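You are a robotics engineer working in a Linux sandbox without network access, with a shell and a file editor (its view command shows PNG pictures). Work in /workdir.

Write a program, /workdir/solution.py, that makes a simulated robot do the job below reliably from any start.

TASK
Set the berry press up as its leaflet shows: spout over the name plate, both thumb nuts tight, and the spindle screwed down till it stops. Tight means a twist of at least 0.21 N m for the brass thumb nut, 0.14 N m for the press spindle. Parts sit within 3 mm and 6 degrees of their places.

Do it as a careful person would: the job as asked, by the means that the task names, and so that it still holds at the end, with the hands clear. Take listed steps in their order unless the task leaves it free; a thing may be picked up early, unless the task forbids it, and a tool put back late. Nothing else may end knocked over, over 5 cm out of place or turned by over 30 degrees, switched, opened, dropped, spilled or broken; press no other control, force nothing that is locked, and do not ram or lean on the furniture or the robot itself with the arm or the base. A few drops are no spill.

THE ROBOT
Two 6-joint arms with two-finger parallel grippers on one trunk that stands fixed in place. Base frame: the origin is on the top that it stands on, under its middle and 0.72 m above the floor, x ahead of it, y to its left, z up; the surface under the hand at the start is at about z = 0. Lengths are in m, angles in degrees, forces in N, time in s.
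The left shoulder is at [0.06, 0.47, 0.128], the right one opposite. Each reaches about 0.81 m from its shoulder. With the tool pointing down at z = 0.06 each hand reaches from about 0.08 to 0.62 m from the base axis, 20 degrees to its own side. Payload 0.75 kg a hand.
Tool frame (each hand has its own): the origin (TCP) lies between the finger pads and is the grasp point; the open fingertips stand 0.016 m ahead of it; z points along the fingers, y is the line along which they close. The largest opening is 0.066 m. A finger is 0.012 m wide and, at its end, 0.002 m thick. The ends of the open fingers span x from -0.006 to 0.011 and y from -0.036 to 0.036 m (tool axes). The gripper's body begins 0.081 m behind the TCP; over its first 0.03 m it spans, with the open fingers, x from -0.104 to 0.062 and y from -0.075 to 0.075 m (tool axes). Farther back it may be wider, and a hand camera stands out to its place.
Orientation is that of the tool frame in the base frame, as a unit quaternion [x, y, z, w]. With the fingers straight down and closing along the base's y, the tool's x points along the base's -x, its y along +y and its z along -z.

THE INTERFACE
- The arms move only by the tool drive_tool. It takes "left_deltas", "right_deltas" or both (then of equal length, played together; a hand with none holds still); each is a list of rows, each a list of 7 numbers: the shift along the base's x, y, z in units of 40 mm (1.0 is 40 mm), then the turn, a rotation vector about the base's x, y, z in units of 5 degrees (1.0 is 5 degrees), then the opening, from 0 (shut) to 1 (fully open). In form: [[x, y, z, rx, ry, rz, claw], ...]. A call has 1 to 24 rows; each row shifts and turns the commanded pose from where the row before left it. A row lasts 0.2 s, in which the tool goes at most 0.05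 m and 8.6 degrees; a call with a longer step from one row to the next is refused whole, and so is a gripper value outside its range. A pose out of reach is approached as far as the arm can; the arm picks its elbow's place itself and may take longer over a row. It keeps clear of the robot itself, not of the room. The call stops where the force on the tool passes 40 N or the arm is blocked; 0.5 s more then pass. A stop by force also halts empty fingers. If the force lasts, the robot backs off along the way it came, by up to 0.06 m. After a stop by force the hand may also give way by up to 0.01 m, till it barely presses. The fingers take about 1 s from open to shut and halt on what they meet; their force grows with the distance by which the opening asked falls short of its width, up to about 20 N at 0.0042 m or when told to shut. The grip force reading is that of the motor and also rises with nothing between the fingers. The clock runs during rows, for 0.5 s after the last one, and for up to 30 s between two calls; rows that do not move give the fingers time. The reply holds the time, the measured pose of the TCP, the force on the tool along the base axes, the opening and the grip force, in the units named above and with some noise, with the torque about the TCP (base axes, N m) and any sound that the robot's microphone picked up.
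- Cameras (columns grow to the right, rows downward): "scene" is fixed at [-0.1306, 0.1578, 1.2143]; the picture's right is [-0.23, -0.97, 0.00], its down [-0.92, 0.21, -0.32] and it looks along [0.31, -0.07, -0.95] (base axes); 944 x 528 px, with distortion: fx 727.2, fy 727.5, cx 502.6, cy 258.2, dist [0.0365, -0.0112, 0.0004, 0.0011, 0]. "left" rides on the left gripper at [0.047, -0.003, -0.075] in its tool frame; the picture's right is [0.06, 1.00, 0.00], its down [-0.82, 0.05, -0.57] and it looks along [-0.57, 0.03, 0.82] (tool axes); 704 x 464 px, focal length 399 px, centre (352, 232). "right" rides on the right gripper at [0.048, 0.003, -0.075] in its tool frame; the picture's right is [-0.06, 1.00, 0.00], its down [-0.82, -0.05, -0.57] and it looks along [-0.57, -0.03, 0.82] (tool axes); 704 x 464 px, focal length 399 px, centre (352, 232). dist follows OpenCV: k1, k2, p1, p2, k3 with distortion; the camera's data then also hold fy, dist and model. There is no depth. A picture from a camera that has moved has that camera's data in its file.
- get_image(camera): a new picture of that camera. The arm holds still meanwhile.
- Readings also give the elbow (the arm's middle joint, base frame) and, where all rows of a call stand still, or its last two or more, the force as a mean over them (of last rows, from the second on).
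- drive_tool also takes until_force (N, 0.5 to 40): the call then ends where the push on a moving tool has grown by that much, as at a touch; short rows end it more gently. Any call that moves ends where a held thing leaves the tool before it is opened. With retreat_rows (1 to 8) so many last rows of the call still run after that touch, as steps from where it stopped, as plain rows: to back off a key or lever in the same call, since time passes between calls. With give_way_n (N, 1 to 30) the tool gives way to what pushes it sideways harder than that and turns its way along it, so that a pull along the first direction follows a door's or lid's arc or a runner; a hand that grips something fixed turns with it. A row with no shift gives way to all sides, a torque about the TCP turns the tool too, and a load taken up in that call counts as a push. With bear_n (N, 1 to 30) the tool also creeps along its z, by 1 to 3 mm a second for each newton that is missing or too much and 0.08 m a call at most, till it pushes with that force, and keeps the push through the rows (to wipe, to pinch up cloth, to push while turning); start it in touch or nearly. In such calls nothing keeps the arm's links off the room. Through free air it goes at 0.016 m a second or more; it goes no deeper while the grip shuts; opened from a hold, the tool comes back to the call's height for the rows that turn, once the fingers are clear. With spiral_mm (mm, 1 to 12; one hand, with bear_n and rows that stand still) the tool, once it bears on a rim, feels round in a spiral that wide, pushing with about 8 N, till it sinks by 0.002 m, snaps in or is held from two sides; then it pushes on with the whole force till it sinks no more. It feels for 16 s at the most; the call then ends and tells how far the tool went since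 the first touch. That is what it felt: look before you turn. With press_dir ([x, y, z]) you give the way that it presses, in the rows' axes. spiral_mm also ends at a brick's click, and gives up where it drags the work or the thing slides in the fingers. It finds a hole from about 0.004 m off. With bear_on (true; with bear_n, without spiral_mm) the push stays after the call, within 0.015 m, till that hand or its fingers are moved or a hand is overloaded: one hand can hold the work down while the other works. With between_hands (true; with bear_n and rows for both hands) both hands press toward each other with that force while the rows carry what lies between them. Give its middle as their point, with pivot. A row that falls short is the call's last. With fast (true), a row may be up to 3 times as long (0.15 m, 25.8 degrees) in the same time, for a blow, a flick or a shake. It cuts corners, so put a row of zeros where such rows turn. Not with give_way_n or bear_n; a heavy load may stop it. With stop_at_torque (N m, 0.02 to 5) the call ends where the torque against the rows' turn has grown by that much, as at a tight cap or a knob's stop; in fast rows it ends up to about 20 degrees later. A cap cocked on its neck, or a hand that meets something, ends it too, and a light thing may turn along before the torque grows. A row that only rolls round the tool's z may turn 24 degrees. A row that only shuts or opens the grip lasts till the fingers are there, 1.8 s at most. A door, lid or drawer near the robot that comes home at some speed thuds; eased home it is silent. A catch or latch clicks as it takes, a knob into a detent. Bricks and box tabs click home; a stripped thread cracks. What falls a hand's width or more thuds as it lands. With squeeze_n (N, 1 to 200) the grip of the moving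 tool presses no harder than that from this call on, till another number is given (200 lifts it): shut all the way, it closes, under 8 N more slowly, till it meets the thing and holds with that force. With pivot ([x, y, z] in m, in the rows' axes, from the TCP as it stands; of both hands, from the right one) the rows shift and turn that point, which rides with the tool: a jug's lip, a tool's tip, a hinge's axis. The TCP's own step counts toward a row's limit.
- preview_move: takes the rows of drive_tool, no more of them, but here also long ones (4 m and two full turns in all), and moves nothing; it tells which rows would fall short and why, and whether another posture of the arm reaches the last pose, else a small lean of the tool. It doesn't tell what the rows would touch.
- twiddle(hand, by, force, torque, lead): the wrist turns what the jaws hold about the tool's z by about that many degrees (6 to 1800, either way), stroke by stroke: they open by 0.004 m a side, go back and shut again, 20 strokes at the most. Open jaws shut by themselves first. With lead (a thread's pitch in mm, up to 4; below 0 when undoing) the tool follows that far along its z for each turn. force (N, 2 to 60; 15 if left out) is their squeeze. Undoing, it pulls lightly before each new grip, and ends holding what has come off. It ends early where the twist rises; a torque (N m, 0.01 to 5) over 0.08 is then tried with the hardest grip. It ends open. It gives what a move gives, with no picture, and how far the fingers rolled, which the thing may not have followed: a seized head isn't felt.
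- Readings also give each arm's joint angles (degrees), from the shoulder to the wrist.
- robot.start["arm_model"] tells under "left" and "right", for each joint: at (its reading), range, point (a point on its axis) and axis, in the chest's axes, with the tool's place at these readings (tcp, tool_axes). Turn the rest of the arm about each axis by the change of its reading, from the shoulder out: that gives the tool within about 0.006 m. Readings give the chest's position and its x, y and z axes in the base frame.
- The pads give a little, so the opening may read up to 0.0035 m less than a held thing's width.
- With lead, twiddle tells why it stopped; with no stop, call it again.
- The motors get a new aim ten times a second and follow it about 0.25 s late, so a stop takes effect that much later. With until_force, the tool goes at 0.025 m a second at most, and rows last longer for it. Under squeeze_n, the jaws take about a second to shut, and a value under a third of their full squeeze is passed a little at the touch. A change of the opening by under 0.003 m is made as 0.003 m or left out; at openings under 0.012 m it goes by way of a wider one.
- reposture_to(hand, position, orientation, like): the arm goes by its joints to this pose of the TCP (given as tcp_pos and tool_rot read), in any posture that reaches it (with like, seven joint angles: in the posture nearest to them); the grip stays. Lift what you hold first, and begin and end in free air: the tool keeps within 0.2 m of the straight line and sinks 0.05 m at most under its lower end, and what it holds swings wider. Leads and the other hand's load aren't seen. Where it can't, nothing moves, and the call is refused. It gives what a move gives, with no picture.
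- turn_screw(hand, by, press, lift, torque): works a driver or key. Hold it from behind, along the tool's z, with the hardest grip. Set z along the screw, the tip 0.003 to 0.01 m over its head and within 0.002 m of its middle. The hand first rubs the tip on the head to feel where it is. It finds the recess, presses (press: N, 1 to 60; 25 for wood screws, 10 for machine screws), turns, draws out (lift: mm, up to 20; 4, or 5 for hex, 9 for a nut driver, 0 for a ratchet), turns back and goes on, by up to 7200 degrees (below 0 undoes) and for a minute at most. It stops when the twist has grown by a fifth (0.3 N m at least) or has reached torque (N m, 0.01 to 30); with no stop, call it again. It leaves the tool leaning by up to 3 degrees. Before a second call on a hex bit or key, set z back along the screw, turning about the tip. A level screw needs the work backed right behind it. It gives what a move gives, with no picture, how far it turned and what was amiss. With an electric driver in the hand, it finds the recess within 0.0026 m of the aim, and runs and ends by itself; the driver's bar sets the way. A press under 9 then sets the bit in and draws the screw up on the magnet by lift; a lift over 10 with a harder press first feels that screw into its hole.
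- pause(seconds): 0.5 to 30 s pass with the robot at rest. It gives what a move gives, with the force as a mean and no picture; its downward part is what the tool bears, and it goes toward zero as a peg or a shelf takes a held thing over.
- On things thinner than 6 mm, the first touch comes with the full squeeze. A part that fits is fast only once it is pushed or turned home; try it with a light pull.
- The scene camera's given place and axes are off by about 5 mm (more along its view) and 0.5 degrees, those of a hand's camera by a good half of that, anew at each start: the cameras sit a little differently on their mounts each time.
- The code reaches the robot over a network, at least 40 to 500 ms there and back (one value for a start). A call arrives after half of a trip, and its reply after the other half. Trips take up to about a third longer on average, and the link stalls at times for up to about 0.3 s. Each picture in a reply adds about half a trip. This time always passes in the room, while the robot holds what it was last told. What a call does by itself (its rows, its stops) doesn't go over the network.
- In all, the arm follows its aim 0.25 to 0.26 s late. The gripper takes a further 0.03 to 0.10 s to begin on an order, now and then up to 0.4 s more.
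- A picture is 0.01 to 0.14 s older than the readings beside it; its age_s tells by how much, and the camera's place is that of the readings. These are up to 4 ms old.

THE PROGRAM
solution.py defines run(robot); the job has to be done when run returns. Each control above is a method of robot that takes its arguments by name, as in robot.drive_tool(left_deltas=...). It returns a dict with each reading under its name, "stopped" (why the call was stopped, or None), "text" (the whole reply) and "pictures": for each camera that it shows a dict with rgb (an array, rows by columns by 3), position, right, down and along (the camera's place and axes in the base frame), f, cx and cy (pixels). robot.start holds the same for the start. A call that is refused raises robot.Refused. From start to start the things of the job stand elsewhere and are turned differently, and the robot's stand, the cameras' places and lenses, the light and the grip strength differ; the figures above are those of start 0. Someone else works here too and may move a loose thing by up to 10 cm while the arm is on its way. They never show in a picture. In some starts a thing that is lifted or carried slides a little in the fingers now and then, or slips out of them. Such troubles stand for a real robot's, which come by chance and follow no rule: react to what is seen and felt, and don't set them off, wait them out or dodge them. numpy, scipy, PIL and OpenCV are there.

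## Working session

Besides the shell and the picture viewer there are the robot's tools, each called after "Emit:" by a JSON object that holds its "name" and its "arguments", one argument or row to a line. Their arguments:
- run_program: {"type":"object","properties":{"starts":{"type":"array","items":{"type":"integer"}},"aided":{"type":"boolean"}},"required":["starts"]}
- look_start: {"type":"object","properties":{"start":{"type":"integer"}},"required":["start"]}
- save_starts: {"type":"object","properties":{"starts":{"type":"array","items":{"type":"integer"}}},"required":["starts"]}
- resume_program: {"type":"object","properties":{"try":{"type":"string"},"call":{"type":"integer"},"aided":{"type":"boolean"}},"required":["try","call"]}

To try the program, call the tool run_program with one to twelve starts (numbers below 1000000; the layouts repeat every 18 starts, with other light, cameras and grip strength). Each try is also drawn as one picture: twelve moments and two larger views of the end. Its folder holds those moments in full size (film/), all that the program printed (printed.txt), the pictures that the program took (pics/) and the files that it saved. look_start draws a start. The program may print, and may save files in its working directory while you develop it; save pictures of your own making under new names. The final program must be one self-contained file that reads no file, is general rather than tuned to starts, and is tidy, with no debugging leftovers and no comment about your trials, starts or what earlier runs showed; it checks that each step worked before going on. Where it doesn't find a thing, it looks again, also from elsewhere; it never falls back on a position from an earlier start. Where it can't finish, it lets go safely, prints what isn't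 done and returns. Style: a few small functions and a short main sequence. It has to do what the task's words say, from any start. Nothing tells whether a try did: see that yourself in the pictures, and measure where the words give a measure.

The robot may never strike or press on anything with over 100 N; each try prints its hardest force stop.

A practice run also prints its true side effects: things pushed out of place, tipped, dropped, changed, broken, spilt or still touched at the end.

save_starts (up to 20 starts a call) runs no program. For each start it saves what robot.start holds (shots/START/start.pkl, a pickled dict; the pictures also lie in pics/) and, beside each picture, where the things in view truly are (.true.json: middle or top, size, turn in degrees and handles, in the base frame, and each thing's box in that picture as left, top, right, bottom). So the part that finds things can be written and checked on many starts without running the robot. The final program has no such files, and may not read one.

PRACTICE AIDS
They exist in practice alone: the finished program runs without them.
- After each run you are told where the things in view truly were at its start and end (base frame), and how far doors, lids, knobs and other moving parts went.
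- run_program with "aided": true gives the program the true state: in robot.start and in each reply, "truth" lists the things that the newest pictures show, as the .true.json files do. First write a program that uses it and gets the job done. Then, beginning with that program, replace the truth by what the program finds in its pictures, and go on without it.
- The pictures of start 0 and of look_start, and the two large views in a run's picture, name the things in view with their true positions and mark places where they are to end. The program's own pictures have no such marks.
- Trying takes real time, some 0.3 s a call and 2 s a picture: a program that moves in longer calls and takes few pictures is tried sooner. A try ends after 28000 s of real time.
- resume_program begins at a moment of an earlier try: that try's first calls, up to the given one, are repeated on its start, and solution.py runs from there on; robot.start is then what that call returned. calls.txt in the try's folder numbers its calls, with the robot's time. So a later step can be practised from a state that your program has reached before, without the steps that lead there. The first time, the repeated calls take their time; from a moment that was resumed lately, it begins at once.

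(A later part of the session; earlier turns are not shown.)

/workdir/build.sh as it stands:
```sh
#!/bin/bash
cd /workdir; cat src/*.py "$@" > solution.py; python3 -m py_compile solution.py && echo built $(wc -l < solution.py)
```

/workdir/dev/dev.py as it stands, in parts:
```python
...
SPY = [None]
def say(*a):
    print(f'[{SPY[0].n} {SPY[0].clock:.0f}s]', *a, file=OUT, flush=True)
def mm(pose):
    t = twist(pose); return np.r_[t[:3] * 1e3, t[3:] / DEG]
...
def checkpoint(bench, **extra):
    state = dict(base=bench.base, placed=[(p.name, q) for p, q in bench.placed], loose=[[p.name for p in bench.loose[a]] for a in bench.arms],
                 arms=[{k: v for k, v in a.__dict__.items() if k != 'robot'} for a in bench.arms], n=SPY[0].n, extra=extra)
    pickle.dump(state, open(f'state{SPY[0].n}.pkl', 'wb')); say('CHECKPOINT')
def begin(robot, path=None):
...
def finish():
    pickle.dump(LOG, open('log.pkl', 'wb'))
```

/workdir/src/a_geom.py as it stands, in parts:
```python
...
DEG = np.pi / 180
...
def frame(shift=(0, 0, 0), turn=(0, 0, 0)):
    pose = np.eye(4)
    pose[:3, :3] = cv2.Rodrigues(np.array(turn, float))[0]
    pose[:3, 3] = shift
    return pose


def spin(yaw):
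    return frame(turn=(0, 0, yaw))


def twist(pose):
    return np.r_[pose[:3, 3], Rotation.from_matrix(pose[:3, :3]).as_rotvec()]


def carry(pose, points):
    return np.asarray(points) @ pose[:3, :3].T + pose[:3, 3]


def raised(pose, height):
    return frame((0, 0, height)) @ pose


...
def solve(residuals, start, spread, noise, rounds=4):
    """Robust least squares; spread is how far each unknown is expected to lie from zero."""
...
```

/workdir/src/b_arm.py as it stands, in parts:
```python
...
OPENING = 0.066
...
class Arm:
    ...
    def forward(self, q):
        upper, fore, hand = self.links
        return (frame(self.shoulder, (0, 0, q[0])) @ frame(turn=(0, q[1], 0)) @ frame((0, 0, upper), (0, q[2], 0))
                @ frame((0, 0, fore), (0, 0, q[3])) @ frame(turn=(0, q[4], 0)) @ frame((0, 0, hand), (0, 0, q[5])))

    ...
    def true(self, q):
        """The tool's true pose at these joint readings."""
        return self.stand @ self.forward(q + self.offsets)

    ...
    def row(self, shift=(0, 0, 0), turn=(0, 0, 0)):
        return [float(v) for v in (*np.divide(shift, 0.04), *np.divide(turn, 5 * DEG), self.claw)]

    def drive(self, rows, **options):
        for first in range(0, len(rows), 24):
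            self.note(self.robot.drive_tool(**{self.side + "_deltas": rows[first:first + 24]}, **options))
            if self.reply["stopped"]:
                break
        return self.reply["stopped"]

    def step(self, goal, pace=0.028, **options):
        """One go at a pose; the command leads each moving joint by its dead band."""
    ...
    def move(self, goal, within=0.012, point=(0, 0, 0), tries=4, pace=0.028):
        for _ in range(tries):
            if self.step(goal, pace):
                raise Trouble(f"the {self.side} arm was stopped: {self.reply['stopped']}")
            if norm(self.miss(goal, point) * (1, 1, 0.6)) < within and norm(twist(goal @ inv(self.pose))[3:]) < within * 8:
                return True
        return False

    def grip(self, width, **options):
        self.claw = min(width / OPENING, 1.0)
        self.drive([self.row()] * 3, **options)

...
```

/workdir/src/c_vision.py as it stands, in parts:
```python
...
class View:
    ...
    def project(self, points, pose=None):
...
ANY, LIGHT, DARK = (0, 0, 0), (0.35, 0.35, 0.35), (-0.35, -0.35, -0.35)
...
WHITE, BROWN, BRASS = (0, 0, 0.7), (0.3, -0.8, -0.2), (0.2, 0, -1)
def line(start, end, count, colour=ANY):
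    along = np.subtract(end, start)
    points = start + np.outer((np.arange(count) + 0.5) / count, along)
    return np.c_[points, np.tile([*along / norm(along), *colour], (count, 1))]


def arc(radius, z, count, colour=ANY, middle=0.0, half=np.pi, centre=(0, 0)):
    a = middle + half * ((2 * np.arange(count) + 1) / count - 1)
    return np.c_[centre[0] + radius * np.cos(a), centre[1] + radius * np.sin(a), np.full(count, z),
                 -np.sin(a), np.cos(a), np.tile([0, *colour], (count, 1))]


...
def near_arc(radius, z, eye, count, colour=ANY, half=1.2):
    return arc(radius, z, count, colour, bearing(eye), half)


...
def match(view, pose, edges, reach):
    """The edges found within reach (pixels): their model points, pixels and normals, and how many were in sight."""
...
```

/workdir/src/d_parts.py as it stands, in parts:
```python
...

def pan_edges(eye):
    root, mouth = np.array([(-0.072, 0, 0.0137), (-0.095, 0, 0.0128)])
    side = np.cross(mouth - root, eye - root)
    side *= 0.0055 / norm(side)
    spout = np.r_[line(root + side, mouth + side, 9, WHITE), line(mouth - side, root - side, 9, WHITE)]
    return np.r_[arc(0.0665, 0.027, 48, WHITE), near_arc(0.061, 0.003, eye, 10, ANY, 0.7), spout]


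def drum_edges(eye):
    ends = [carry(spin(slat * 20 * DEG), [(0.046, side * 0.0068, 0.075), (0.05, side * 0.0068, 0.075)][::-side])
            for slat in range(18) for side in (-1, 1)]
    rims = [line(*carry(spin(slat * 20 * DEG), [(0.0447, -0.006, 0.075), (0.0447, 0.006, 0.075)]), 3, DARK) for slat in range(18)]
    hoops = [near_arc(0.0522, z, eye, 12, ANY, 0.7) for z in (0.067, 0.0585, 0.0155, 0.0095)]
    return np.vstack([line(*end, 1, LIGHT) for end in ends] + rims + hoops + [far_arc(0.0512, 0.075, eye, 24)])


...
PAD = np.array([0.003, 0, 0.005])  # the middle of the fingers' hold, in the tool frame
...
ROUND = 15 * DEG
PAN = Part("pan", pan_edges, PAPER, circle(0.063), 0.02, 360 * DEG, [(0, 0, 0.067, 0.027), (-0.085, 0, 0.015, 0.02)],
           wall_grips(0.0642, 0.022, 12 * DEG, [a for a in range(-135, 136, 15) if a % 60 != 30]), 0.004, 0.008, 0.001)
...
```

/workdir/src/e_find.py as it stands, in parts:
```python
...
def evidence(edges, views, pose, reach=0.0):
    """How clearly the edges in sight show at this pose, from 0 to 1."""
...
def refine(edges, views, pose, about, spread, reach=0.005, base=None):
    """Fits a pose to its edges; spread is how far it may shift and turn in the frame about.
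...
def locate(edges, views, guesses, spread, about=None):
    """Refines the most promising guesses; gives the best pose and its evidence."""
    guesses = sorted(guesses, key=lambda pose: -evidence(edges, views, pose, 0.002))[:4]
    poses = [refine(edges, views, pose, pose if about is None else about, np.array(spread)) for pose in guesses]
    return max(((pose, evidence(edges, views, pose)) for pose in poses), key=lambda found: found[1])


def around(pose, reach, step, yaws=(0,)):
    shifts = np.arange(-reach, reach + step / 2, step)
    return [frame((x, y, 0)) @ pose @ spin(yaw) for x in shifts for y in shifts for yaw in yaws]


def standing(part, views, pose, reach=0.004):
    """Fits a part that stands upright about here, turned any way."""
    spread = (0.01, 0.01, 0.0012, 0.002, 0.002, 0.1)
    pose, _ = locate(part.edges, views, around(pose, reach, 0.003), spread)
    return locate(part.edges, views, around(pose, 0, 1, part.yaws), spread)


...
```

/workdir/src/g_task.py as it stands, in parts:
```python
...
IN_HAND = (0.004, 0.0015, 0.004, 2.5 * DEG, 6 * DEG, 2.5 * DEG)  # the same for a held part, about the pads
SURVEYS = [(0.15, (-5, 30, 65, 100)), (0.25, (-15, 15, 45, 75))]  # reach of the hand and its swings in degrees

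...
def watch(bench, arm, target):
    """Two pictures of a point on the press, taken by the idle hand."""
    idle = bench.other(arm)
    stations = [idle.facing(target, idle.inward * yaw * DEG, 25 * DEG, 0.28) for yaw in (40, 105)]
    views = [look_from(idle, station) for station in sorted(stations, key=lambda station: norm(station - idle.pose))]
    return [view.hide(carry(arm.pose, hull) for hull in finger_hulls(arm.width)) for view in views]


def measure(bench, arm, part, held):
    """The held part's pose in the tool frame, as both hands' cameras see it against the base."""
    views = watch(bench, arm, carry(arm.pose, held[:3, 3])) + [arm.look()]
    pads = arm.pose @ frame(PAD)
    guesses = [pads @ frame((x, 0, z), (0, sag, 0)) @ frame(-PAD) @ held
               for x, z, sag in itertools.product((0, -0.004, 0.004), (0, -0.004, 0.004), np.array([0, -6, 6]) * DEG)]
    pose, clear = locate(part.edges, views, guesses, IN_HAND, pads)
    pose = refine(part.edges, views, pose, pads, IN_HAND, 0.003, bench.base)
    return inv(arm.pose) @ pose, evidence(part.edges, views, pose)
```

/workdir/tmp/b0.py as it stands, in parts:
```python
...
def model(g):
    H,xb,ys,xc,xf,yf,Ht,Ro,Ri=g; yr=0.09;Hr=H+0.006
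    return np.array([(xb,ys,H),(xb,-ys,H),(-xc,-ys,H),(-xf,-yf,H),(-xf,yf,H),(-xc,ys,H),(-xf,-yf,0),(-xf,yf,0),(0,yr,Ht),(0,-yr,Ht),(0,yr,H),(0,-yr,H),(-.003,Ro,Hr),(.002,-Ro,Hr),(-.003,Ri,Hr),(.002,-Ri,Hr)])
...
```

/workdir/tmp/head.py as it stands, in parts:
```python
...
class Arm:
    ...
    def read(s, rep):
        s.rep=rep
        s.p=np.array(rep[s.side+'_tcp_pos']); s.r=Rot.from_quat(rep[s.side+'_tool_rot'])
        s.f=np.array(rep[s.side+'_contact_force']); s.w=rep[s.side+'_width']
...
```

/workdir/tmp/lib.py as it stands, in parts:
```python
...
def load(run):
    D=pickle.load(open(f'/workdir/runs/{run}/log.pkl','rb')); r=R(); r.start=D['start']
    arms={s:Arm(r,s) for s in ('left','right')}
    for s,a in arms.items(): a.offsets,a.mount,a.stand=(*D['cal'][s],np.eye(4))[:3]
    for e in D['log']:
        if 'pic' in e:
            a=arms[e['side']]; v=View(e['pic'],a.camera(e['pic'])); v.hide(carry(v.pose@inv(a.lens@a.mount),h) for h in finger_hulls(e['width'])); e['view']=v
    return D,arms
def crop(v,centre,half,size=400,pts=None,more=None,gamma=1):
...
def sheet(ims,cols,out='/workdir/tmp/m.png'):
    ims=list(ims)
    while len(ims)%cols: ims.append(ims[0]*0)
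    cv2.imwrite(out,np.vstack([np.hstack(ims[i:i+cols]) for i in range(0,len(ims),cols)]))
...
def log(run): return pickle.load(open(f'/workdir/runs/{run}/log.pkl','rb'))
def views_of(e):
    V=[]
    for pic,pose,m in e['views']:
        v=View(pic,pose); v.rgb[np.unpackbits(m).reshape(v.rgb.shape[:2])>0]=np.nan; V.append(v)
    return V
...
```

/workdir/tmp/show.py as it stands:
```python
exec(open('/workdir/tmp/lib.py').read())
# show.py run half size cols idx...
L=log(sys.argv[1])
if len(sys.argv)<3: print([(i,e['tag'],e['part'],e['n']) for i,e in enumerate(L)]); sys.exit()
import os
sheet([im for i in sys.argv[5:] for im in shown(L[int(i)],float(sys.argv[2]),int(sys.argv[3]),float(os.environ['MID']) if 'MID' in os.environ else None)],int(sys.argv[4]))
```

```bash
cd /workdir && python3 - <<'E'
p='src/g_task.py'; s=open(p).read()
old=s[s.index("def measure("):]
new='''def measure(bench, arm, part, held):
    """The held part's pose in the tool frame, as the idle hand's camera sees it against the base."""
    views = watch(bench, arm, carry(arm.pose, held[:3, 3]))
    pads = arm.pose @ frame(PAD)
    guesses = [pads @ frame((x, 0, z), (0, sag, 0)) @ frame(-PAD) @ held
               for x, z, sag in itertools.product((0, -0.005, 0.005), (0, -0.004, 0.004), np.array([0, -6, 6]) * DEG)]
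    pose, _ = locate(part.edges, views, guesses, IN_HAND, pads)
    if part.period != ROUND:
        pose, _ = locate(part.edges, views, around(pose, 0, 1, np.arange(-3, 4) * min(part.period / 7, 5 * DEG)), FINE)
    pose = refine(part.edges, views, pose, pose, np.array(FINE), 0.003, bench.base)
    return inv(arm.pose) @ pose, evidence(part.edges, views, pose)


def centre(arm, held, target, within):
    """Nudges the held part until its foot is so close to the target, seen from above."""
    for _ in range(12):
        arm.move(target @ inv(held), tries=1)
        miss = target[:3, 3] - carry(arm.pose, held[:3, 3])
        if norm(miss[:2]) < within and abs(miss[2]) < 0.003:
            break


'''
s=s.replace(old,new).replace("SURVEYS = [","FINE = (0.002, 0.002, 0.002, 2 * DEG, 2 * DEG, 3 * DEG)\nSURVEYS = [")
open(p,'w').write(s)
E
cat > dev/e1.py <<'E'
def run(robot):
    bench, X = begin(robot, '/workdir/runs/011_start0/state90.pkl')
    try:
        arm, part, held, seat = bench.left, PAN, X['held'], X['seat']
        held, clear = measure(bench, arm, part, held)
        centre(arm, held, raised(seat, part.entry + 0.005), 0.001); say('centred', mm(inv(seat) @ arm.pose @ held))
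        held, clear = measure(bench, arm, part, held)
        centre(arm, held, raised(seat, part.entry + 0.005), 0.001); say('centred', mm(inv(seat) @ arm.pose @ held))
        for k in range(3):
            arm.drive([arm.row()] * 5, bear_n=4, press_dir=[0, 0, -1]); say('bear', mm(inv(seat) @ arm.pose @ held), arm.reply['left_contact_force'], arm.reply['text'].split('clock')[0])
        held, clear = measure(bench, arm, part, held)
        arm.grip(0.02); say('open', mm(inv(seat) @ arm.pose @ held))
        arm.play *= 0
        arm.move(raised(arm.pose, 0.06)); arm.grip(OPENING)
        views = watch(bench, arm, seat[:3, 3])
        pose = refine(part.edges, views, seat, seat, np.array(FINE), 0.004, bench.base); say('placed', mm(inv(bench.base) @ pose), evidence(part.edges, views, pose))
        bench.placed.append((part, pose)); bench.loose[arm].remove(part)
        checkpoint(bench)
    finally:
        finish()
E
./build.sh dev/dev.py dev/e1.py
```

```text
built 944
```

Emit:
{"name": "resume_program", "arguments": {
  "try": "011_start0",
  "call": 90
}}

```text
start 0: the program ran to its end; ended at 201 s after 45 calls; force stops 0; side effects: none; picture: runs/016_start0/film.png
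truly, at the start (base frame, m): juice pan middle [0.17, 0.199, 0.013], turned -102.0 degrees; slatted press drum middle [0.213, 0.406, 0.038], turned -96.0 degrees; pressing plate middle [0.386, 0.297, 0.018], turned -108.0 degrees; pressure block middle [0.355, 0.16, 0.02], turned -90.0 degrees; red yoke middle [0.181, -0.3, 0.012], turned -96.0 degrees; oak column middle [0.325, -0.305, 0.082], turned -99.0 degrees; oak column middle [0.316, -0.365, 0.082], turned -99.0 degrees; press spindle middle [0.303, -0.449, 0.047], turned -99.0 degrees; brass thumb nut middle [0.274, -0.213, 0.008], turned -94.0 degrees; brass thumb nut middle [0.369, -0.23, 0.008], turned -120.0 degrees; carousel leaflet middle [0.485, -0.46, 0.133], turned 85.0 degrees; spindle holder middle [0.314, -0.38, 0.023], turned -99.0 degrees; press leaflet middle [0.572, 0.376, 0.133], turned -95.0 degrees
truly, at the end (base frame, m): juice pan middle [0.238, -0.023, 0.04], turned -88.0 degrees; slatted press drum middle [0.213, 0.406, 0.038], turned -96.0 degrees; pressing plate middle [0.386, 0.297, 0.018], turned -108.0 degrees; pressure block middle [0.355, 0.16, 0.02], turned -90.0 degrees; red yoke middle [0.181, -0.3, 0.012], turned -96.0 degrees; oak column middle [0.325, -0.305, 0.082], turned -99.0 degrees; oak column middle [0.316, -0.365, 0.082], turned -99.0 degrees; press spindle middle [0.303, -0.449, 0.047], turned -99.0 degrees; brass thumb nut middle [0.274, -0.213, 0.008], turned -94.0 degrees; brass thumb nut middle [0.369, -0.23, 0.008], turned -120.0 degrees; spindle holder middle [0.314, -0.38, 0.023], turned -99.0 degrees; carousel leaflet middle [0.485, -0.46, 0.133], turned 85.0 degrees; sheep turntable middle [0.682, -0.255, 0.084], turned 85.0 degrees; wooden vane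 middle [0.723, 0.155, 0.024], turned 175.0 degrees
```

```bash
cd /workdir && cat runs/016_start0/dev.txt
```

```text
[98 149s] measure pan moved [ 1.  -0.4 -0.2 -0.1 -0.3 -0.7] at [-3.2  1.2 30.7  0.5  0.8  1.9] 0.85
[100 151s] centred [-0.5 -0.3 13.9  0.1  0.1 -0.2]
[108 162s] measure pan moved [-1.5 -0.3  0.5  0.6  0.3  1.1] at [-0.9 -0.7 35.7 -0.1  0.3 -1.3] 0.8
[113 168s] centred [-0.1  0.5 13.1  0.2  0.1  0.2]
[114 169s] bear [ 4.6 -3.9 11.2 -1.1 -1.3  0.4] [2.1, -1.0, -0.3] 
[115 171s] bear [ 5.9 -6.8  6.2 -1.9 -1.8  0.5] [1.1, 1.2, 13.4] 
[116 172s] bear [ 4.7 -5.2  6.1 -1.4 -1.4  0.6] [0.6, 0.5, 4.4] 
[124 184s] measure pan moved [-0.4 -0.5  0.3 -0.  -0.1  1.4] at [ 4.  -4.6 27.2 -1.7 -1.9 -0.7] 0.77
[125 186s] open [ 2.6 -3.7  5.1 -1.4 -1.7 -0.8]
[135 201s] placed [ 1.8  0.2 22.6  0.1 -2.   2.8] 0.6203883086733789
[135 201s] CHECKPOINT
```

```bash
cd /workdir && python3 tmp/show.py 016_start0 .11 460 3 1 2 3
```

```text
(no output)
```

View /workdir/tmp/m.png

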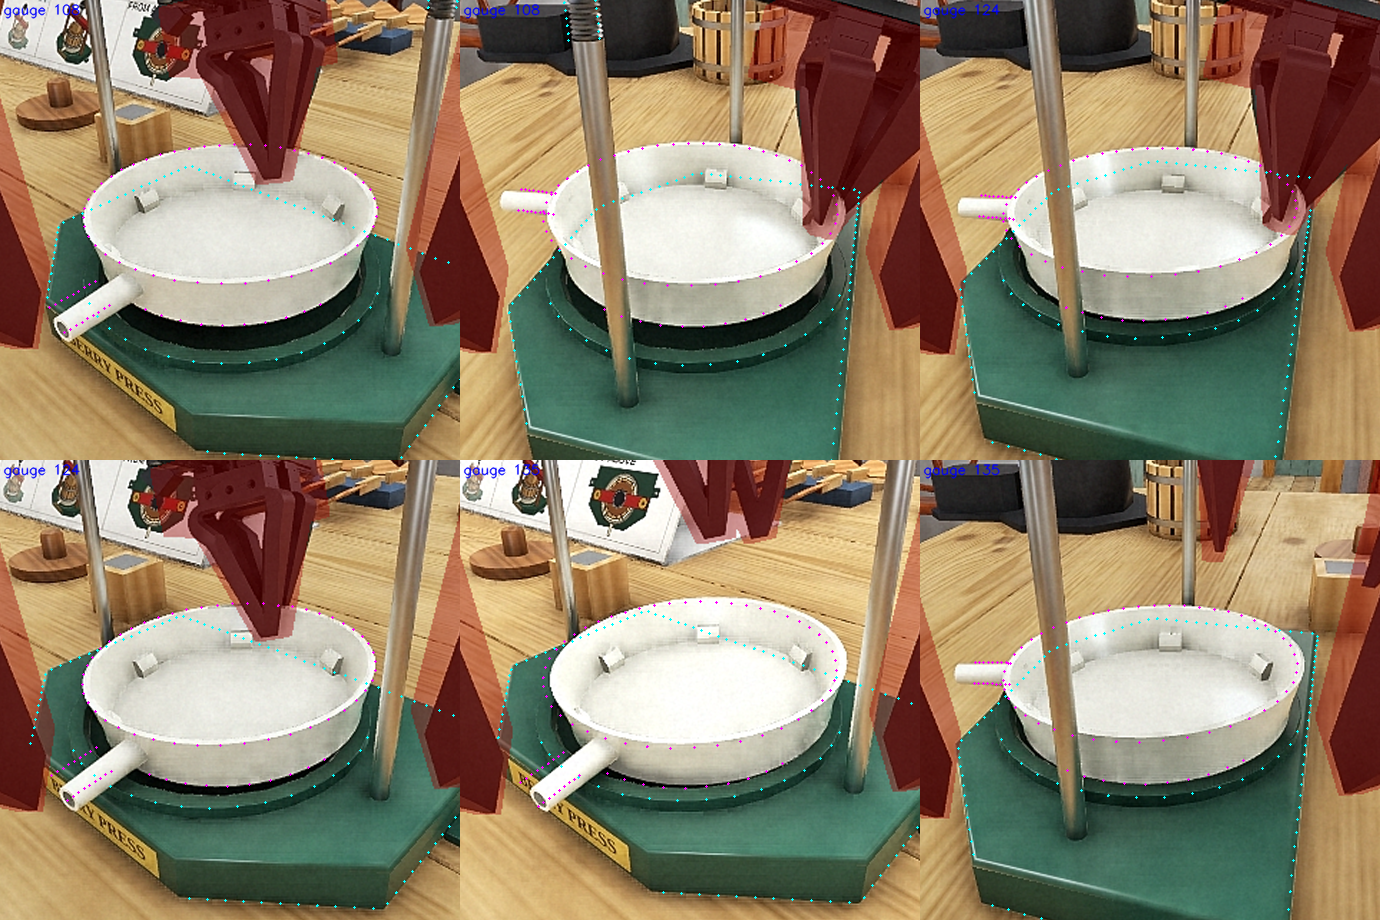

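```bash
cd /workdir && cat tmp/dims.py | head -50; cat > tmp/t10.py <<'E'
exec(open('/workdir/tmp/lib.py').read())
L=log('016_start0'); e=L[1]; V=views_of(e)
for y in range(-10,15,2):
    p=e['pose']@spin(y*DEG); print(y,[round(float(evidence(lambda eye:pan_edges(eye)[-18:],[v],p,r)),2) for v in V for r in(0,.002)])
ims=[crop(v,carry(e['pose'],c),.035,460) for v in V for c in ((-.07,0,.015),(0,-.06,.015),(.05,-.03,.015))]
sheet(ims,3)
E
python3 tmp/t10.py
```

```text
exec(open('/workdir/tmp/lib.py').read())
from scipy.optimize import least_squares
WHITE=(0,0,0.7); BROWN=(0.3,-0.8,-0.2)
def near(r,z,eye,n,c=ANY,half=1.2,centre=(0,0)): return arc(r,z,n,c,bearing(eye,centre),half,centre)
def far(r,z,eye,n,c=ANY,half=1.6,centre=(0,0)): return arc(r,z,n,c,bearing(eye,centre)+np.pi,half,centre)
def square(a,b): return np.array([(a,-b),(a,b),(-a,b),(-a,-b)])
def pan(eye,p):
    R,Rf,zf,Ri,zi,rs,z0,z1=p
    a,b=np.array([-.072,0,z0]),np.array([-.095,0,z1]); n=np.cross(b-a,eye-a); n*=rs/norm(n)
    return np.r_[arc(R,.027,48,WHITE),near(Rf,zf,eye,12,ANY,.7),far(Ri,zi,eye,20,LIGHT,1.2),line(a+n,b+n,8,WHITE),line(b-n,a-n,8,WHITE)]
def drum(eye,p):
    Ro,Ri,zb,Rh,h1,h2,h3,h4=p
    return np.r_[far(Ro,.075,eye,30,ANY),arc(Ri,.075,60,DARK),far(Ri,zb,eye,20,DARK,1.1),*[near(Rh,h,eye,16,ANY,.7) for h in (h1,h2,h3,h4)]]
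def plate(eye,p):
    R,t,r,h=p
    return np.r_[far(R,t,eye,30,BROWN),near(R,0,eye,20,BROWN),near(R,t,eye,16,LIGHT,1.),near(r,h,eye,8,LIGHT),near(r,t,eye,8,DARK),flanks(r,t+.002,h-.002,eye,5)]
def block(eye,p):
    a,h,s,hs=p
    o=square(a,a); q=square(s,s); E=[]
    for u,v in zip(o,np.roll(o,-1,0)): E.append(line((*u,h),(*v,h),8,LIGHT))
    for u,v in zip(q,np.roll(q,-1,0)): E.append(line((*u,hs),(*v,hs),8,GREY))
    E.append(prism(o,0,h,eye,.042/7.5))
    return np.vstack(E)
def yoke(eye,p):
    w,l,h,rh,yh,rb,hb=p
    return np.r_[prism(square(w,l),0,h,eye,.007,RED,True),arc(rh,h,12,DARK,centre=(0,yh)),arc(rh,h,12,DARK,centre=(0,-yh)),far(rb,hb,eye,10,GREEN,1.3),near(rb,h,eye,10,GREEN)]
def column(eye,p):
    R,rb,h,Rc=p
    return np.r_[flanks(R,.03,.108,eye,14),arc(rb,h,16,DARK),far(Rc,h,eye,10,ANY,1.2),near(R,.02,eye,8,ANY,1.)]
def nut(eye,p):
    R,h,rb,lo,Rc=p
    return np.r_[far(Rc,h,eye,24,DARK,1.4),arc(rb,h,14,DARK),near(R,lo,eye,14,(0.3,0,-1),1.2),flanks(R,lo+.001,h-.002,eye,4,(0,0,-1))]
def spindle(eye,p):
    R,A,h,lo,rs=p
    a=np.linspace(0,2*np.pi,49)[:-1]; o=(R+A*np.cos(8*a))[:,None]*np.c_[np.cos(a),np.sin(a)]
    return np.r_[prism(o,lo,h,eye,1,DARK),flanks(rs,.044,.056,eye,6)]
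M={'pan':(pan,[.067,.06,0,.057,.003,.0055,.018,.013],np.pi/2),'drum':(drum,[.051,.045,.046,.0525,.066,.059,.016,.009],0),'plate':(plate,[.0435,.012,.01,.036],0),
 'block':(block,[.021,.039,.014,.04],0),'yoke':(yoke,[.015,.104,.018,.0047,.088,.011,.024],np.pi/2),'column':(column,[.01,.0046,.112,.0095],0),'nut':(nut,[.0148,.015,.0042,.004,.0143],0),'spindle':(spindle,[.0237,.0018,.085,.069,.006],0)}
runs=[load(r)[0] for r in ('007_start0','007_start15')]
ims=[]
for name in sys.argv[1:]:
    f,p,dy=M[name]; p=np.array(p,float); p0=p.copy()
    S=[]
    for D in runs:
        for e in D['log']:
            if e['tag']=='close' and name in e['thing']['name']:
                t=e['thing']; P=frame((*t['centre'][:2],t['foot_top_z'][0]),(0,0,t['yaw']*DEG+dy))
                if name=='pan': P=P@frame((.0155,0,0))
                S.append([e['view'],P,np.zeros(4),t])
    pose=lambda s,x: frame(x[:3])@s[1]@spin(x[3])
-10 [0.36, 0.39, 0.31, 0.37]
-8 [0.29, 0.35, 0.31, 0.41]
-6 [0.23, 0.31, 0.35, 0.48]
-4 [0.33, 0.35, 0.43, 0.56]
-2 [0.31, 0.39, 0.54, 0.72]
0 [0.37, 0.43, 0.72, 0.72]
2 [0.56, 0.77, 0.68, 0.74]
4 [0.77, 0.77, 0.51, 0.7]
6 [0.28, 0.71, 0.23, 0.53]
8 [0.25, 0.31, 0.19, 0.22]
10 [0.21, 0.23, 0.21, 0.22]
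12 [0.2, 0.22, 0.19, 0.21]
14 [0.21, 0.27, 0.2, 0.23]
```

View /workdir/tmp/m.png

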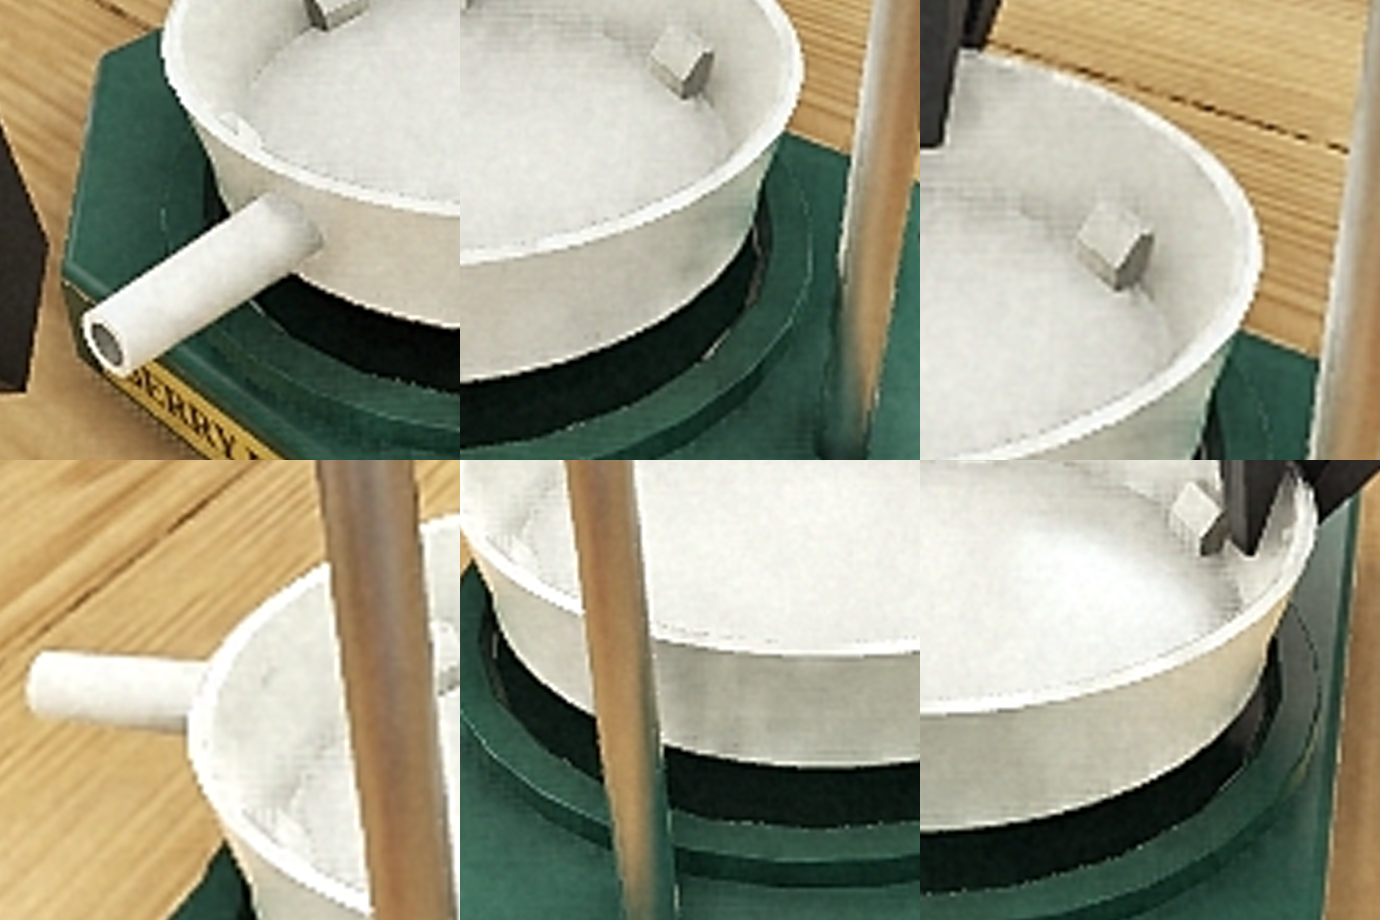

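```bash
cd /workdir && cat > tmp/fit.py <<'E'
exec(open('/workdir/tmp/lib.py').read())
def fit(model,p0,S,pspread=.003,spread=(.004,)*3+(3*DEG,)*2+(6*DEG,),reaches=(9,6,4,3,2.5,2.5)):
    """S: list of (views,pose). model(eye,p)."""
    p0=np.array(p0,float); n=len(p0); x=np.zeros(n+6*len(S)); sp=np.r_[np.full(n,pspread),np.tile(spread,len(S))]
    poses=lambda x:[s[1]@frame(d[:3],d[3:]) for s,d in zip(S,x[n:].reshape(-1,6))]
    for reach in reaches:
        M=[]
        for i,(s,P) in enumerate(zip(S,poses(x))):
            for v in s[0]:
                eye=carry(inv(P),v.pose[:3,3]); E=model(eye,p0+x[:n]); pts,px,nr,_=match(v,P,E,reach)
                idx=[int(np.argmin(norm(E[:,:3]-q,axis=1))) for q in pts]; M.append((i,v,eye,idx,px,nr))
        def res(x):
            Ps=poses(x); return np.concatenate([((v.project(carry(Ps[i],model(eye,p0+x[:n])[idx,:3]))-px)*nr).sum(1) for i,v,eye,idx,px,nr in M])
        x=solve(res,x,sp,reach/5,3)
    r=res(x); print('dims',((p0+x[:n])*1e3).round(2),'n',len(r),'inl',(abs(r)<.7).mean().round(2))
    return p0+x[:n],poses(x)
def overlay(model,p,S,Ps,half,size,mid,pick=None):
    ims=[]
    for s,P in zip(S,Ps):
        for v in s[0]: ims.append(crop(v,carry(P,mid),half,size,carry(P,model(carry(inv(P),v.pose[:3,3]),p)[:,:3])))
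    return ims if pick is None else [ims[i] for i in pick]
E
cat > tmp/t10.py <<'E'
exec(open('/workdir/tmp/fit.py').read())
def pan(eye,p):
    R,Rf,zf,z0,z1,rs,rb,end=p
    root, mouth = np.array([(-0.074, 0, z0), (-0.096, 0, z1)])
    side = np.cross(mouth - root, eye - root); side *= rs / norm(side)
    spout = np.r_[line(root + side, mouth + side, 9, WHITE), line(mouth - side, root - side, 9, WHITE)]
    a=np.linspace(0,2*np.pi,8,endpoint=False); bore=np.c_[0*a-end,rb*np.cos(a),z1+rb*np.sin(a),0*a,np.sin(a),-np.cos(a),np.tile(DARK,(8,1))]
    return np.r_[arc(R, 0.027, 48, WHITE), near_arc(Rf, zf, eye, 20, WHITE, 0.9), spout, bore[:8*(eye[0]<-.15)]]
S=[(views_of(e)[:2],e['pose']@spin(6*DEG)) for r in('011_start0','016_start0') for e in log(r) if e['tag']=='gauge'][:-1]
base=log('016_start0')[0]['base']
for run in('007_start0','007_start15'):
    D=load(run)[0]; e=[e for e in D['log'] if e['tag']=='close' and 'pan' in e['thing']['name']][0]; t=e['thing']
    P,_=standing(PAN,[e['view']],frame((*t['centre'][:2],0),(0,0,(t['yaw']+90)*DEG))@frame((.0157,0,0)),.009); S.append(([e['view']],P))
p,Ps=fit(pan,[.0665,.060,.001,.016,.015,.0055,.0035,.098],S)
for P in Ps: print(mm(inv(base)@P))
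sheet(overlay(pan,p,S,Ps,.11,460,(-.015,0,.015),[0,1,8,9,12,13]),3)
E
python3 tmp/t10.py
```

```text
dims [66.93 61.69  2.43 17.63 17.83  5.37  2.96 99.33] n 1080 inl 0.75
[  5.3  -4.3 174.8   2.1  -4.3   5.5]
[ 0.   0.1 48.3 -0.3  0.2  8.3]
[-2.7  1.7 30.4  0.3  0.9  8. ]
[-2.9  1.8 30.5  0.3  1.   8. ]
[-0.4 -0.  35.5 -0.1  0.5  6.2]
[ 4.5 -3.9 26.9 -2.  -1.6  8.2]
[-82.5 209.6  -1.5  -0.4  -0.3  -7.4]
[-128.4  210.6   -3.    -0.2   -0.4  -32.8]
```

View /workdir/tmp/m.png

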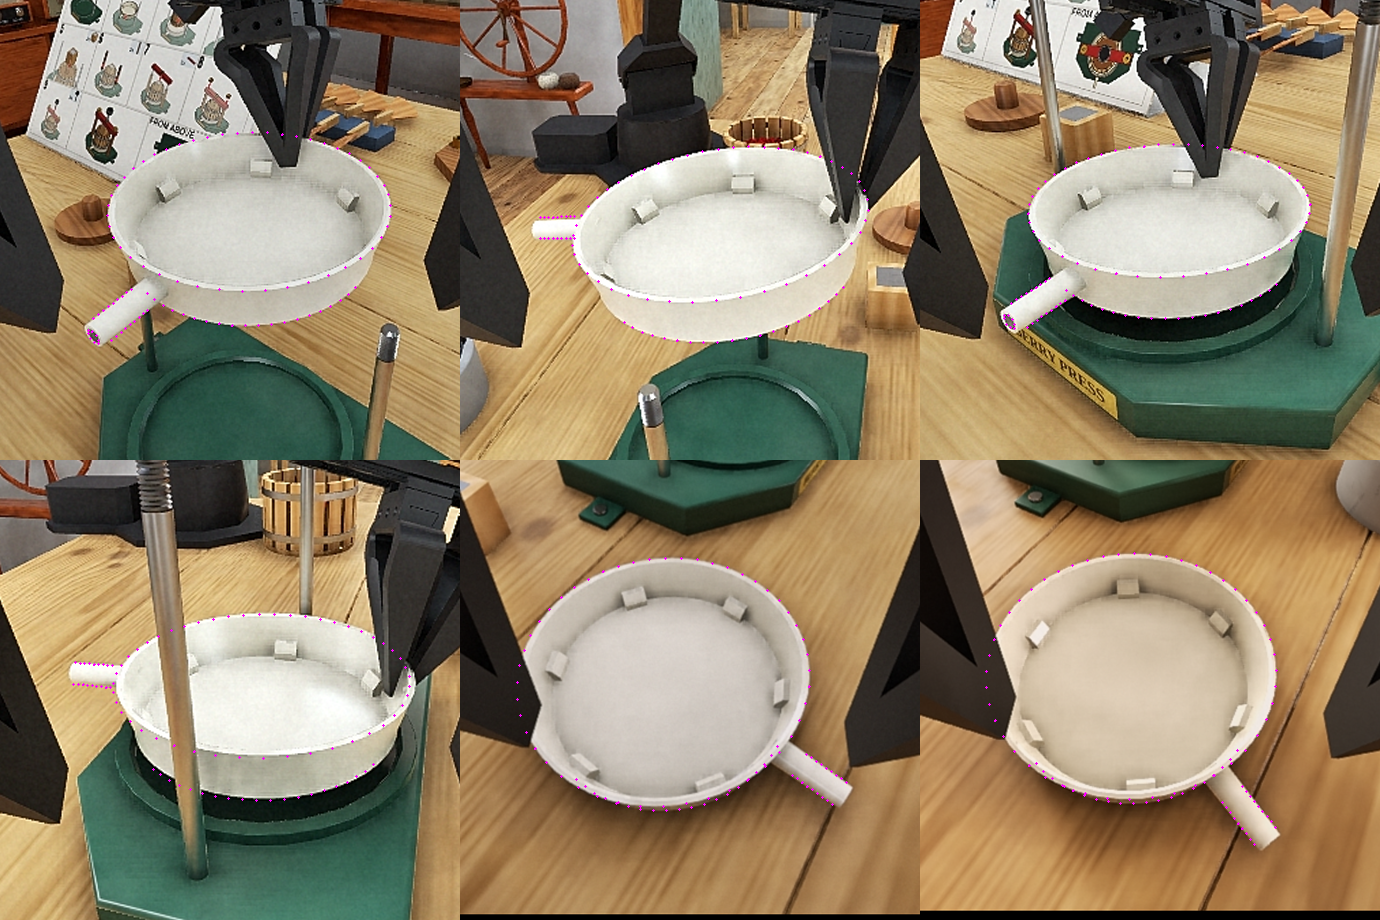

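```bash
cd /workdir && python3 - <<'E'
p='src/d_parts.py'; s=open(p).read()
old=s[s.index("def pan_edges"):s.index("def drum_edges")]
new='''def pan_edges(eye):
    root, mouth = np.array([(-0.074, 0, 0.0177), (-0.096, 0, 0.0177)])
    side = np.cross(mouth - root, eye - root)
    side *= 0.0054 / norm(side)
    spout = np.r_[line(root + side, mouth + side, 12, WHITE), line(mouth - side, root - side, 12, WHITE)]
    return np.r_[arc(0.0669, 0.027, 48, WHITE), near_arc(0.0617, 0.0024, eye, 20, WHITE, 0.9), spout]


'''
s=s.replace(old,new); open(p,'w').write(s)
E
cat > dev/e2.py <<'E'
JERK = np.array([0.08, 0.25, 0.2, 0.18, 0.18, 0.2]) * DEG
def sparse(arm, goal, point, zw=0.35, rw=0.04):
    def lack(q):
        pose = arm.true(q)
        return np.r_[(carry(goal, point) - carry(pose, point)) * (1, 1, zw), rw * twist(goal @ inv(pose))[3:]]
    e = lack(arm.q); J = np.array([(e - lack(arm.q + d)) / 1e-4 for d in np.eye(6) * 1e-4]).T
    options = []
    for use in itertools.product((0, 1), repeat=6):
        dq = np.linalg.lstsq(J * use, e, rcond=1e-6)[0]
        options.append((norm(J @ dq - e) ** 2 + norm(J * use * JERK) ** 2, dq))
    return min(options, key=lambda o: o[0])[1]
def nudge(arm, dq, band):
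    q = arm.q; way = np.sign(dq) * (abs(dq) > 1e-6)
    lead = np.where(way, way * np.maximum(band, way * arm.play), 0)
    seq = [q + arm.play, q + dq + lead]
    A, B = map(arm.forward, seq)
    arm.drive([arm.row(B[:3,3]-A[:3,3], twist(B@inv(A))[3:])])
    moved = arm.q - q
    slid = abs(moved) > np.array([.07,.15,.2,.2,.2,.2]) * DEG
    DATA.append((arm.play.copy(), dq, lead, moved))
    arm.play = np.where(slid, np.sign(moved) * band * (way != 0), np.clip(seq[1] - arm.q, -3 * band, 3 * band))
DATA = []
def run(robot):
    bench, X = begin(robot, '/workdir/runs/011_start0/state90.pkl')
    arm = bench.left; held = X['held']; foot = held[:3, 3]
    arm.move(raised(arm.pose, 0.03)); P0 = arm.pose
    rng = np.random.default_rng(0)
    def err(goal): return (carry(arm.pose, foot) - carry(goal, foot)) * 1e3
    def A(goal):
        centre(arm, held, raised(goal, .005) @ held, .001); arm.step(raised(goal, -.005))
    def B(goal):
        for h in (.025, .015, .005, -.005): arm.step(raised(goal, h))
    def C(goal, band=arm.band):
        arm.step(raised(goal, .02)); arm.step(raised(goal, .007))
        for k in range(20):
            e = err(goal)
            if e[2] < -2.5: break
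            h = e[2] - 4 if norm(e[:2]) < .7 + .08 * max(e[2], 0) or e[2] < 0 else max(e[2], 3)
            nudge(arm, sparse(arm, raised(goal, h * 1e-3), foot), band)
    for name, f in dict(A=A, B=B, C=C).items():
        R = []; n = SPY[0].n
        for k in range(10):
            goal = frame(rng.uniform(-.004, .004, 3)) @ P0
            arm.step(frame(rng.uniform(-.004, .004, 3) + (0, 0, .04)) @ goal); f(goal); R.append(np.r_[err(goal), norm(mm(arm.pose @ inv(goal))[3:])])
        say(name, (SPY[0].n - n) / 10, '\n', np.array(R).T)
    pickle.dump(DATA, open('data.pkl', 'wb'))
E
./build.sh dev/dev.py dev/e2.py
```

```text
built 970
```

Emit:
{"name": "resume_program", "arguments": {
  "try": "011_start0",
  "call": 90
}}

```text
start 0: the program ran to its end; ended at 359 s after 237 calls; force stops 0; side effects: bp pan is still touched; picture: runs/017_start0/film.png
truly, at the start (base frame, m): juice pan middle [0.17, 0.199, 0.013], turned -102.0 degrees; slatted press drum middle [0.213, 0.406, 0.038], turned -96.0 degrees; pressing plate middle [0.386, 0.297, 0.018], turned -108.0 degrees; pressure block middle [0.355, 0.16, 0.02], turned -90.0 degrees; red yoke middle [0.181, -0.3, 0.012], turned -96.0 degrees; oak column middle [0.325, -0.305, 0.082], turned -99.0 degrees; oak column middle [0.316, -0.365, 0.082], turned -99.0 degrees; press spindle middle [0.303, -0.449, 0.047], turned -99.0 degrees; brass thumb nut middle [0.274, -0.213, 0.008], turned -94.0 degrees; brass thumb nut middle [0.369, -0.23, 0.008], turned -120.0 degrees; carousel leaflet middle [0.485, -0.46, 0.133], turned 85.0 degrees; spindle holder middle [0.314, -0.38, 0.023], turned -99.0 degrees; press leaflet middle [0.572, 0.376, 0.133], turned -95.0 degrees
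truly, at the end (base frame, m): juice pan middle [0.234, -0.013, 0.063], turned -88.0 degrees; slatted press drum middle [0.213, 0.406, 0.038], turned -96.0 degrees; pressing plate middle [0.386, 0.297, 0.018], turned -108.0 degrees; pressure block middle [0.355, 0.16, 0.02], turned -90.0 degrees; red yoke middle [0.181, -0.3, 0.012], turned -96.0 degrees; oak column middle [0.325, -0.305, 0.082], turned -99.0 degrees; oak column middle [0.316, -0.365, 0.082], turned -99.0 degrees; press spindle middle [0.303, -0.449, 0.047], turned -99.0 degrees; brass thumb nut middle [0.274, -0.213, 0.008], turned -94.0 degrees; brass thumb nut middle [0.369, -0.23, 0.008], turned -120.0 degrees; spindle holder middle [0.314, -0.38, 0.023], turned -99.0 degrees; carousel leaflet middle [0.485, -0.46, 0.133], turned 85.0 degrees; sheep turntable middle [0.682, -0.255, 0.084], turned 85.0 degrees; wooden vane middle [0.723, 0.155, 0.024], turned 175.0 degrees; press leaflet middle [0.572, 0.376, 0.133], turned -95.0 degrees
```

```bash
cd /workdir && cat runs/017_start0/dev.txt; python3 - <<'E'
import pickle,numpy as np
D=np.array(pickle.load(open('runs/017_start0/data.pkl','rb')))*180/np.pi
for j in range(6):
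    a=abs(D[:,1,j])>1e-4; s=np.sign(D[a,1,j]); rev=(D[a,0,j]*s)
    print(j,a.sum(),'idle rms',D[~a,3,j].std().round(2),' (prev play, want, got):',' '.join(f'({r*100:.0f},{w*100:.0f},{g*100:.0f})' for r,w,g in list(zip(rev,D[a,1,j]*s,D[a,3,j]*s))[:22]))
E
```

```text
[137 186s] A 4.6 
 [[ 1.5 -1.8 -0.3  1.2  0.2  1.7 -0.9 -0.3 -1.4 -0.3]
 [-2.4 -0.9  2.2 -1.4  0.4 -1.6 -1.1  0.1  2.5  1. ]
 [-3.4 -4.2 -6.8 -3.3 -0.1 -3.   1.7 -5.4 -7.  -2.6]
 [ 0.4  0.3  0.7  0.4  0.5  0.5  1.   0.3  0.3  0.5]]
[187 238s] B 5.0 
 [[-0.8 -1.7 -0.9 -0.7  0.2 -1.9 -1.4 -0.2  1.   0.4]
 [ 2.5  0.5  0.7  0.7 -0.3  0.9  0.8  1.   0.8  0.4]
 [-3.9 -3.5 -5.2 -4.2 -2.7 -6.4 -3.9 -3.2 -6.6 -2.6]
 [ 0.4  0.4  0.2  0.3  0.5  0.3  0.1  0.2  0.4  0.4]]
[327 359s] C 14.0 
 [[ 0.3  1.9  0.4 -1.2 -0.9  0.9  0.7 -1.6  0.2 -0.3]
 [ 0.7 -1.5  0.9  2.2  0.8  0.8  0.5  1.   0.   0.6]
 [ 3.6 -3.2 -6.  -9.3 -4.5  4.  -4.2 -3.6 -7.  -5. ]
 [ 0.7  0.4  0.7  1.5  0.2  0.7  0.9  0.9  0.8  0.4]]
0 24 idle rms 0.04  (prev play, want, got): (3,17,3) (28,22,34) (-15,13,30) (-15,16,4) (27,13,25) (-15,21,21) (-0,14,2) (7,14,1) (28,13,18) (-12,18,26) (1,13,8) (-6,22,8) (-1,19,27) (1,17,21) (-1,17,23) (4,10,23) (-3,16,22) (-15,13,11) (15,9,4) (5,11,-1) (28,13,18) (9,21,2)
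1 62 idle rms 0.06  (prev play, want, got): (-2,47,-3) (125,43,-4) (-4,48,3) (120,46,-9) (175,47,2) (220,43,6) (-4,42,1) (0,41,55) (75,36,34) (75,40,15) (187,41,7) (222,41,54) (75,42,20) (75,40,35) (4,41,28) (75,51,65) (1,42,-2) (119,42,-2) (162,43,3) (202,43,13) (225,37,24) (12,42,47)
2 1 idle rms 0.14  (prev play, want, got): (6,32,46)
3 15 idle rms 0.13  (prev play, want, got): (11,41,14) (46,25,56) (12,36,23) (0,23,10) (-3,24,24) (5,29,13) (4,32,56) (13,32,-3) (8,32,-2) (52,33,78) (14,31,18) (-3,22,75) (-0,23,50) (-12,25,29) (3,32,24)
4 39 idle rms 0.2  (prev play, want, got): (18,95,106) (-0,53,34) (18,24,0) (-0,32,52) (-18,35,16) (-8,35,91) (-15,46,78) (15,33,8) (-0,34,48) (-0,37,51) (-18,58,79) (-18,40,29) (15,27,32) (18,37,69) (-19,26,46) (-0,54,94) (-18,36,25) (18,41,55) (-18,29,2) (44,42,42) (-18,24,21) (-0,32,72)
5 55 idle rms 0.21  (prev play, want, got): (-16,81,99) (-22,52,29) (22,22,82) (-13,43,77) (-22,54,43) (-0,26,-1) (-49,45,42) (-22,34,34) (-8,84,79) (-2,47,51) (-22,75,89) (-22,51,49) (-22,23,12) (-33,37,31) (-0,26,48) (0,68,71) (-22,90,139) (-22,80,81) (3,24,-3) (49,24,40) (0,67,53) (22,87,87)
```

```bash
cd /workdir && cat > dev/e2.py <<'E'
def run(robot):
    bench, X = begin(robot, '/workdir/runs/011_start0/state90.pkl')
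    bench.left.move(raised(bench.left.pose, 0.04))
    rng = np.random.default_rng(0); data = []
    for arm in bench.arms:
        q0 = arm.q.copy(); c = q0.copy(); out = []
        for k in range(60):
            n = q0 + rng.uniform(-1, 1, 6) * np.array([.5, 2, 1.2, 1.2, 1.2, 1.2]) * DEG
            A, B = arm.forward(c), arm.forward(n); c = n
            arm.drive([arm.row((B[:3,3]-A[:3,3])/2, twist(B@inv(A))[3:]/2)] * 2)
            J = np.array([np.r_[(arm.forward(arm.q + d) - arm.reading)[:3, 3] * 0 + (arm.forward(arm.q + d) - arm.forward(arm.q))[:3, 3], twist(arm.forward(arm.q + d) @ inv(arm.forward(arm.q)))[3:]] / 1e-5 for d in np.eye(6) * 1e-5])
            out.append((c - q0, arm.q - q0, J @ np.r_[arm.reply[arm.side + '_contact_force'], arm.reply[arm.side + '_moment']]))
        data.append(out)
    pickle.dump(data, open('data.pkl', 'wb'))
E
./build.sh dev/dev.py dev/e2.py
```

```text
built 938
```

Emit:
{"name": "resume_program", "arguments": {
  "try": "011_start0",
  "call": 90
}}

```text
start 0: the program ran to its end; ended at 259 s after 121 calls; force stops 0; side effects: bp pan is still touched; picture: runs/018_start0/film.png
truly, at the start (base frame, m): juice pan middle [0.17, 0.199, 0.013], turned -102.0 degrees; slatted press drum middle [0.213, 0.406, 0.038], turned -96.0 degrees; pressing plate middle [0.386, 0.297, 0.018], turned -108.0 degrees; pressure block middle [0.355, 0.16, 0.02], turned -90.0 degrees; red yoke middle [0.181, -0.3, 0.012], turned -96.0 degrees; oak column middle [0.325, -0.305, 0.082], turned -99.0 degrees; oak column middle [0.316, -0.365, 0.082], turned -99.0 degrees; press spindle middle [0.303, -0.449, 0.047], turned -99.0 degrees; brass thumb nut middle [0.274, -0.213, 0.008], turned -94.0 degrees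; brass thumb nut middle [0.369, -0.23, 0.008], turned -120.0 degrees; carousel leaflet middle [0.485, -0.46, 0.133], turned 85.0 degrees; spindle holder middle [0.314, -0.38, 0.023], turned -99.0 degrees; press leaflet middle [0.572, 0.376, 0.133], turned -95.0 degrees
truly, at the end (base frame, m): juice pan middle [0.234, -0.017, 0.081], turned -88.0 degrees; slatted press drum middle [0.213, 0.406, 0.038], turned -96.0 degrees; pressing plate middle [0.386, 0.297, 0.018], turned -108.0 degrees; pressure block middle [0.355, 0.16, 0.02], turned -90.0 degrees; red yoke middle [0.181, -0.3, 0.012], turned -96.0 degrees; oak column middle [0.325, -0.305, 0.082], turned -99.0 degrees; oak column middle [0.316, -0.365, 0.082], turned -99.0 degrees; press spindle middle [0.303, -0.449, 0.047], turned -99.0 degrees; brass thumb nut middle [0.274, -0.213, 0.008], turned -94.0 degrees; brass thumb nut middle [0.369, -0.23, 0.008], turned -120.0 degrees; spindle holder middle [0.314, -0.38, 0.023], turned -99.0 degrees; carousel leaflet middle [0.485, -0.46, 0.133], turned 85.0 degrees; sheep turntable middle [0.682, -0.255, 0.084], turned 85.0 degrees; wooden vane middle [0.723, 0.155, 0.024], turned 175.0 degrees
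```

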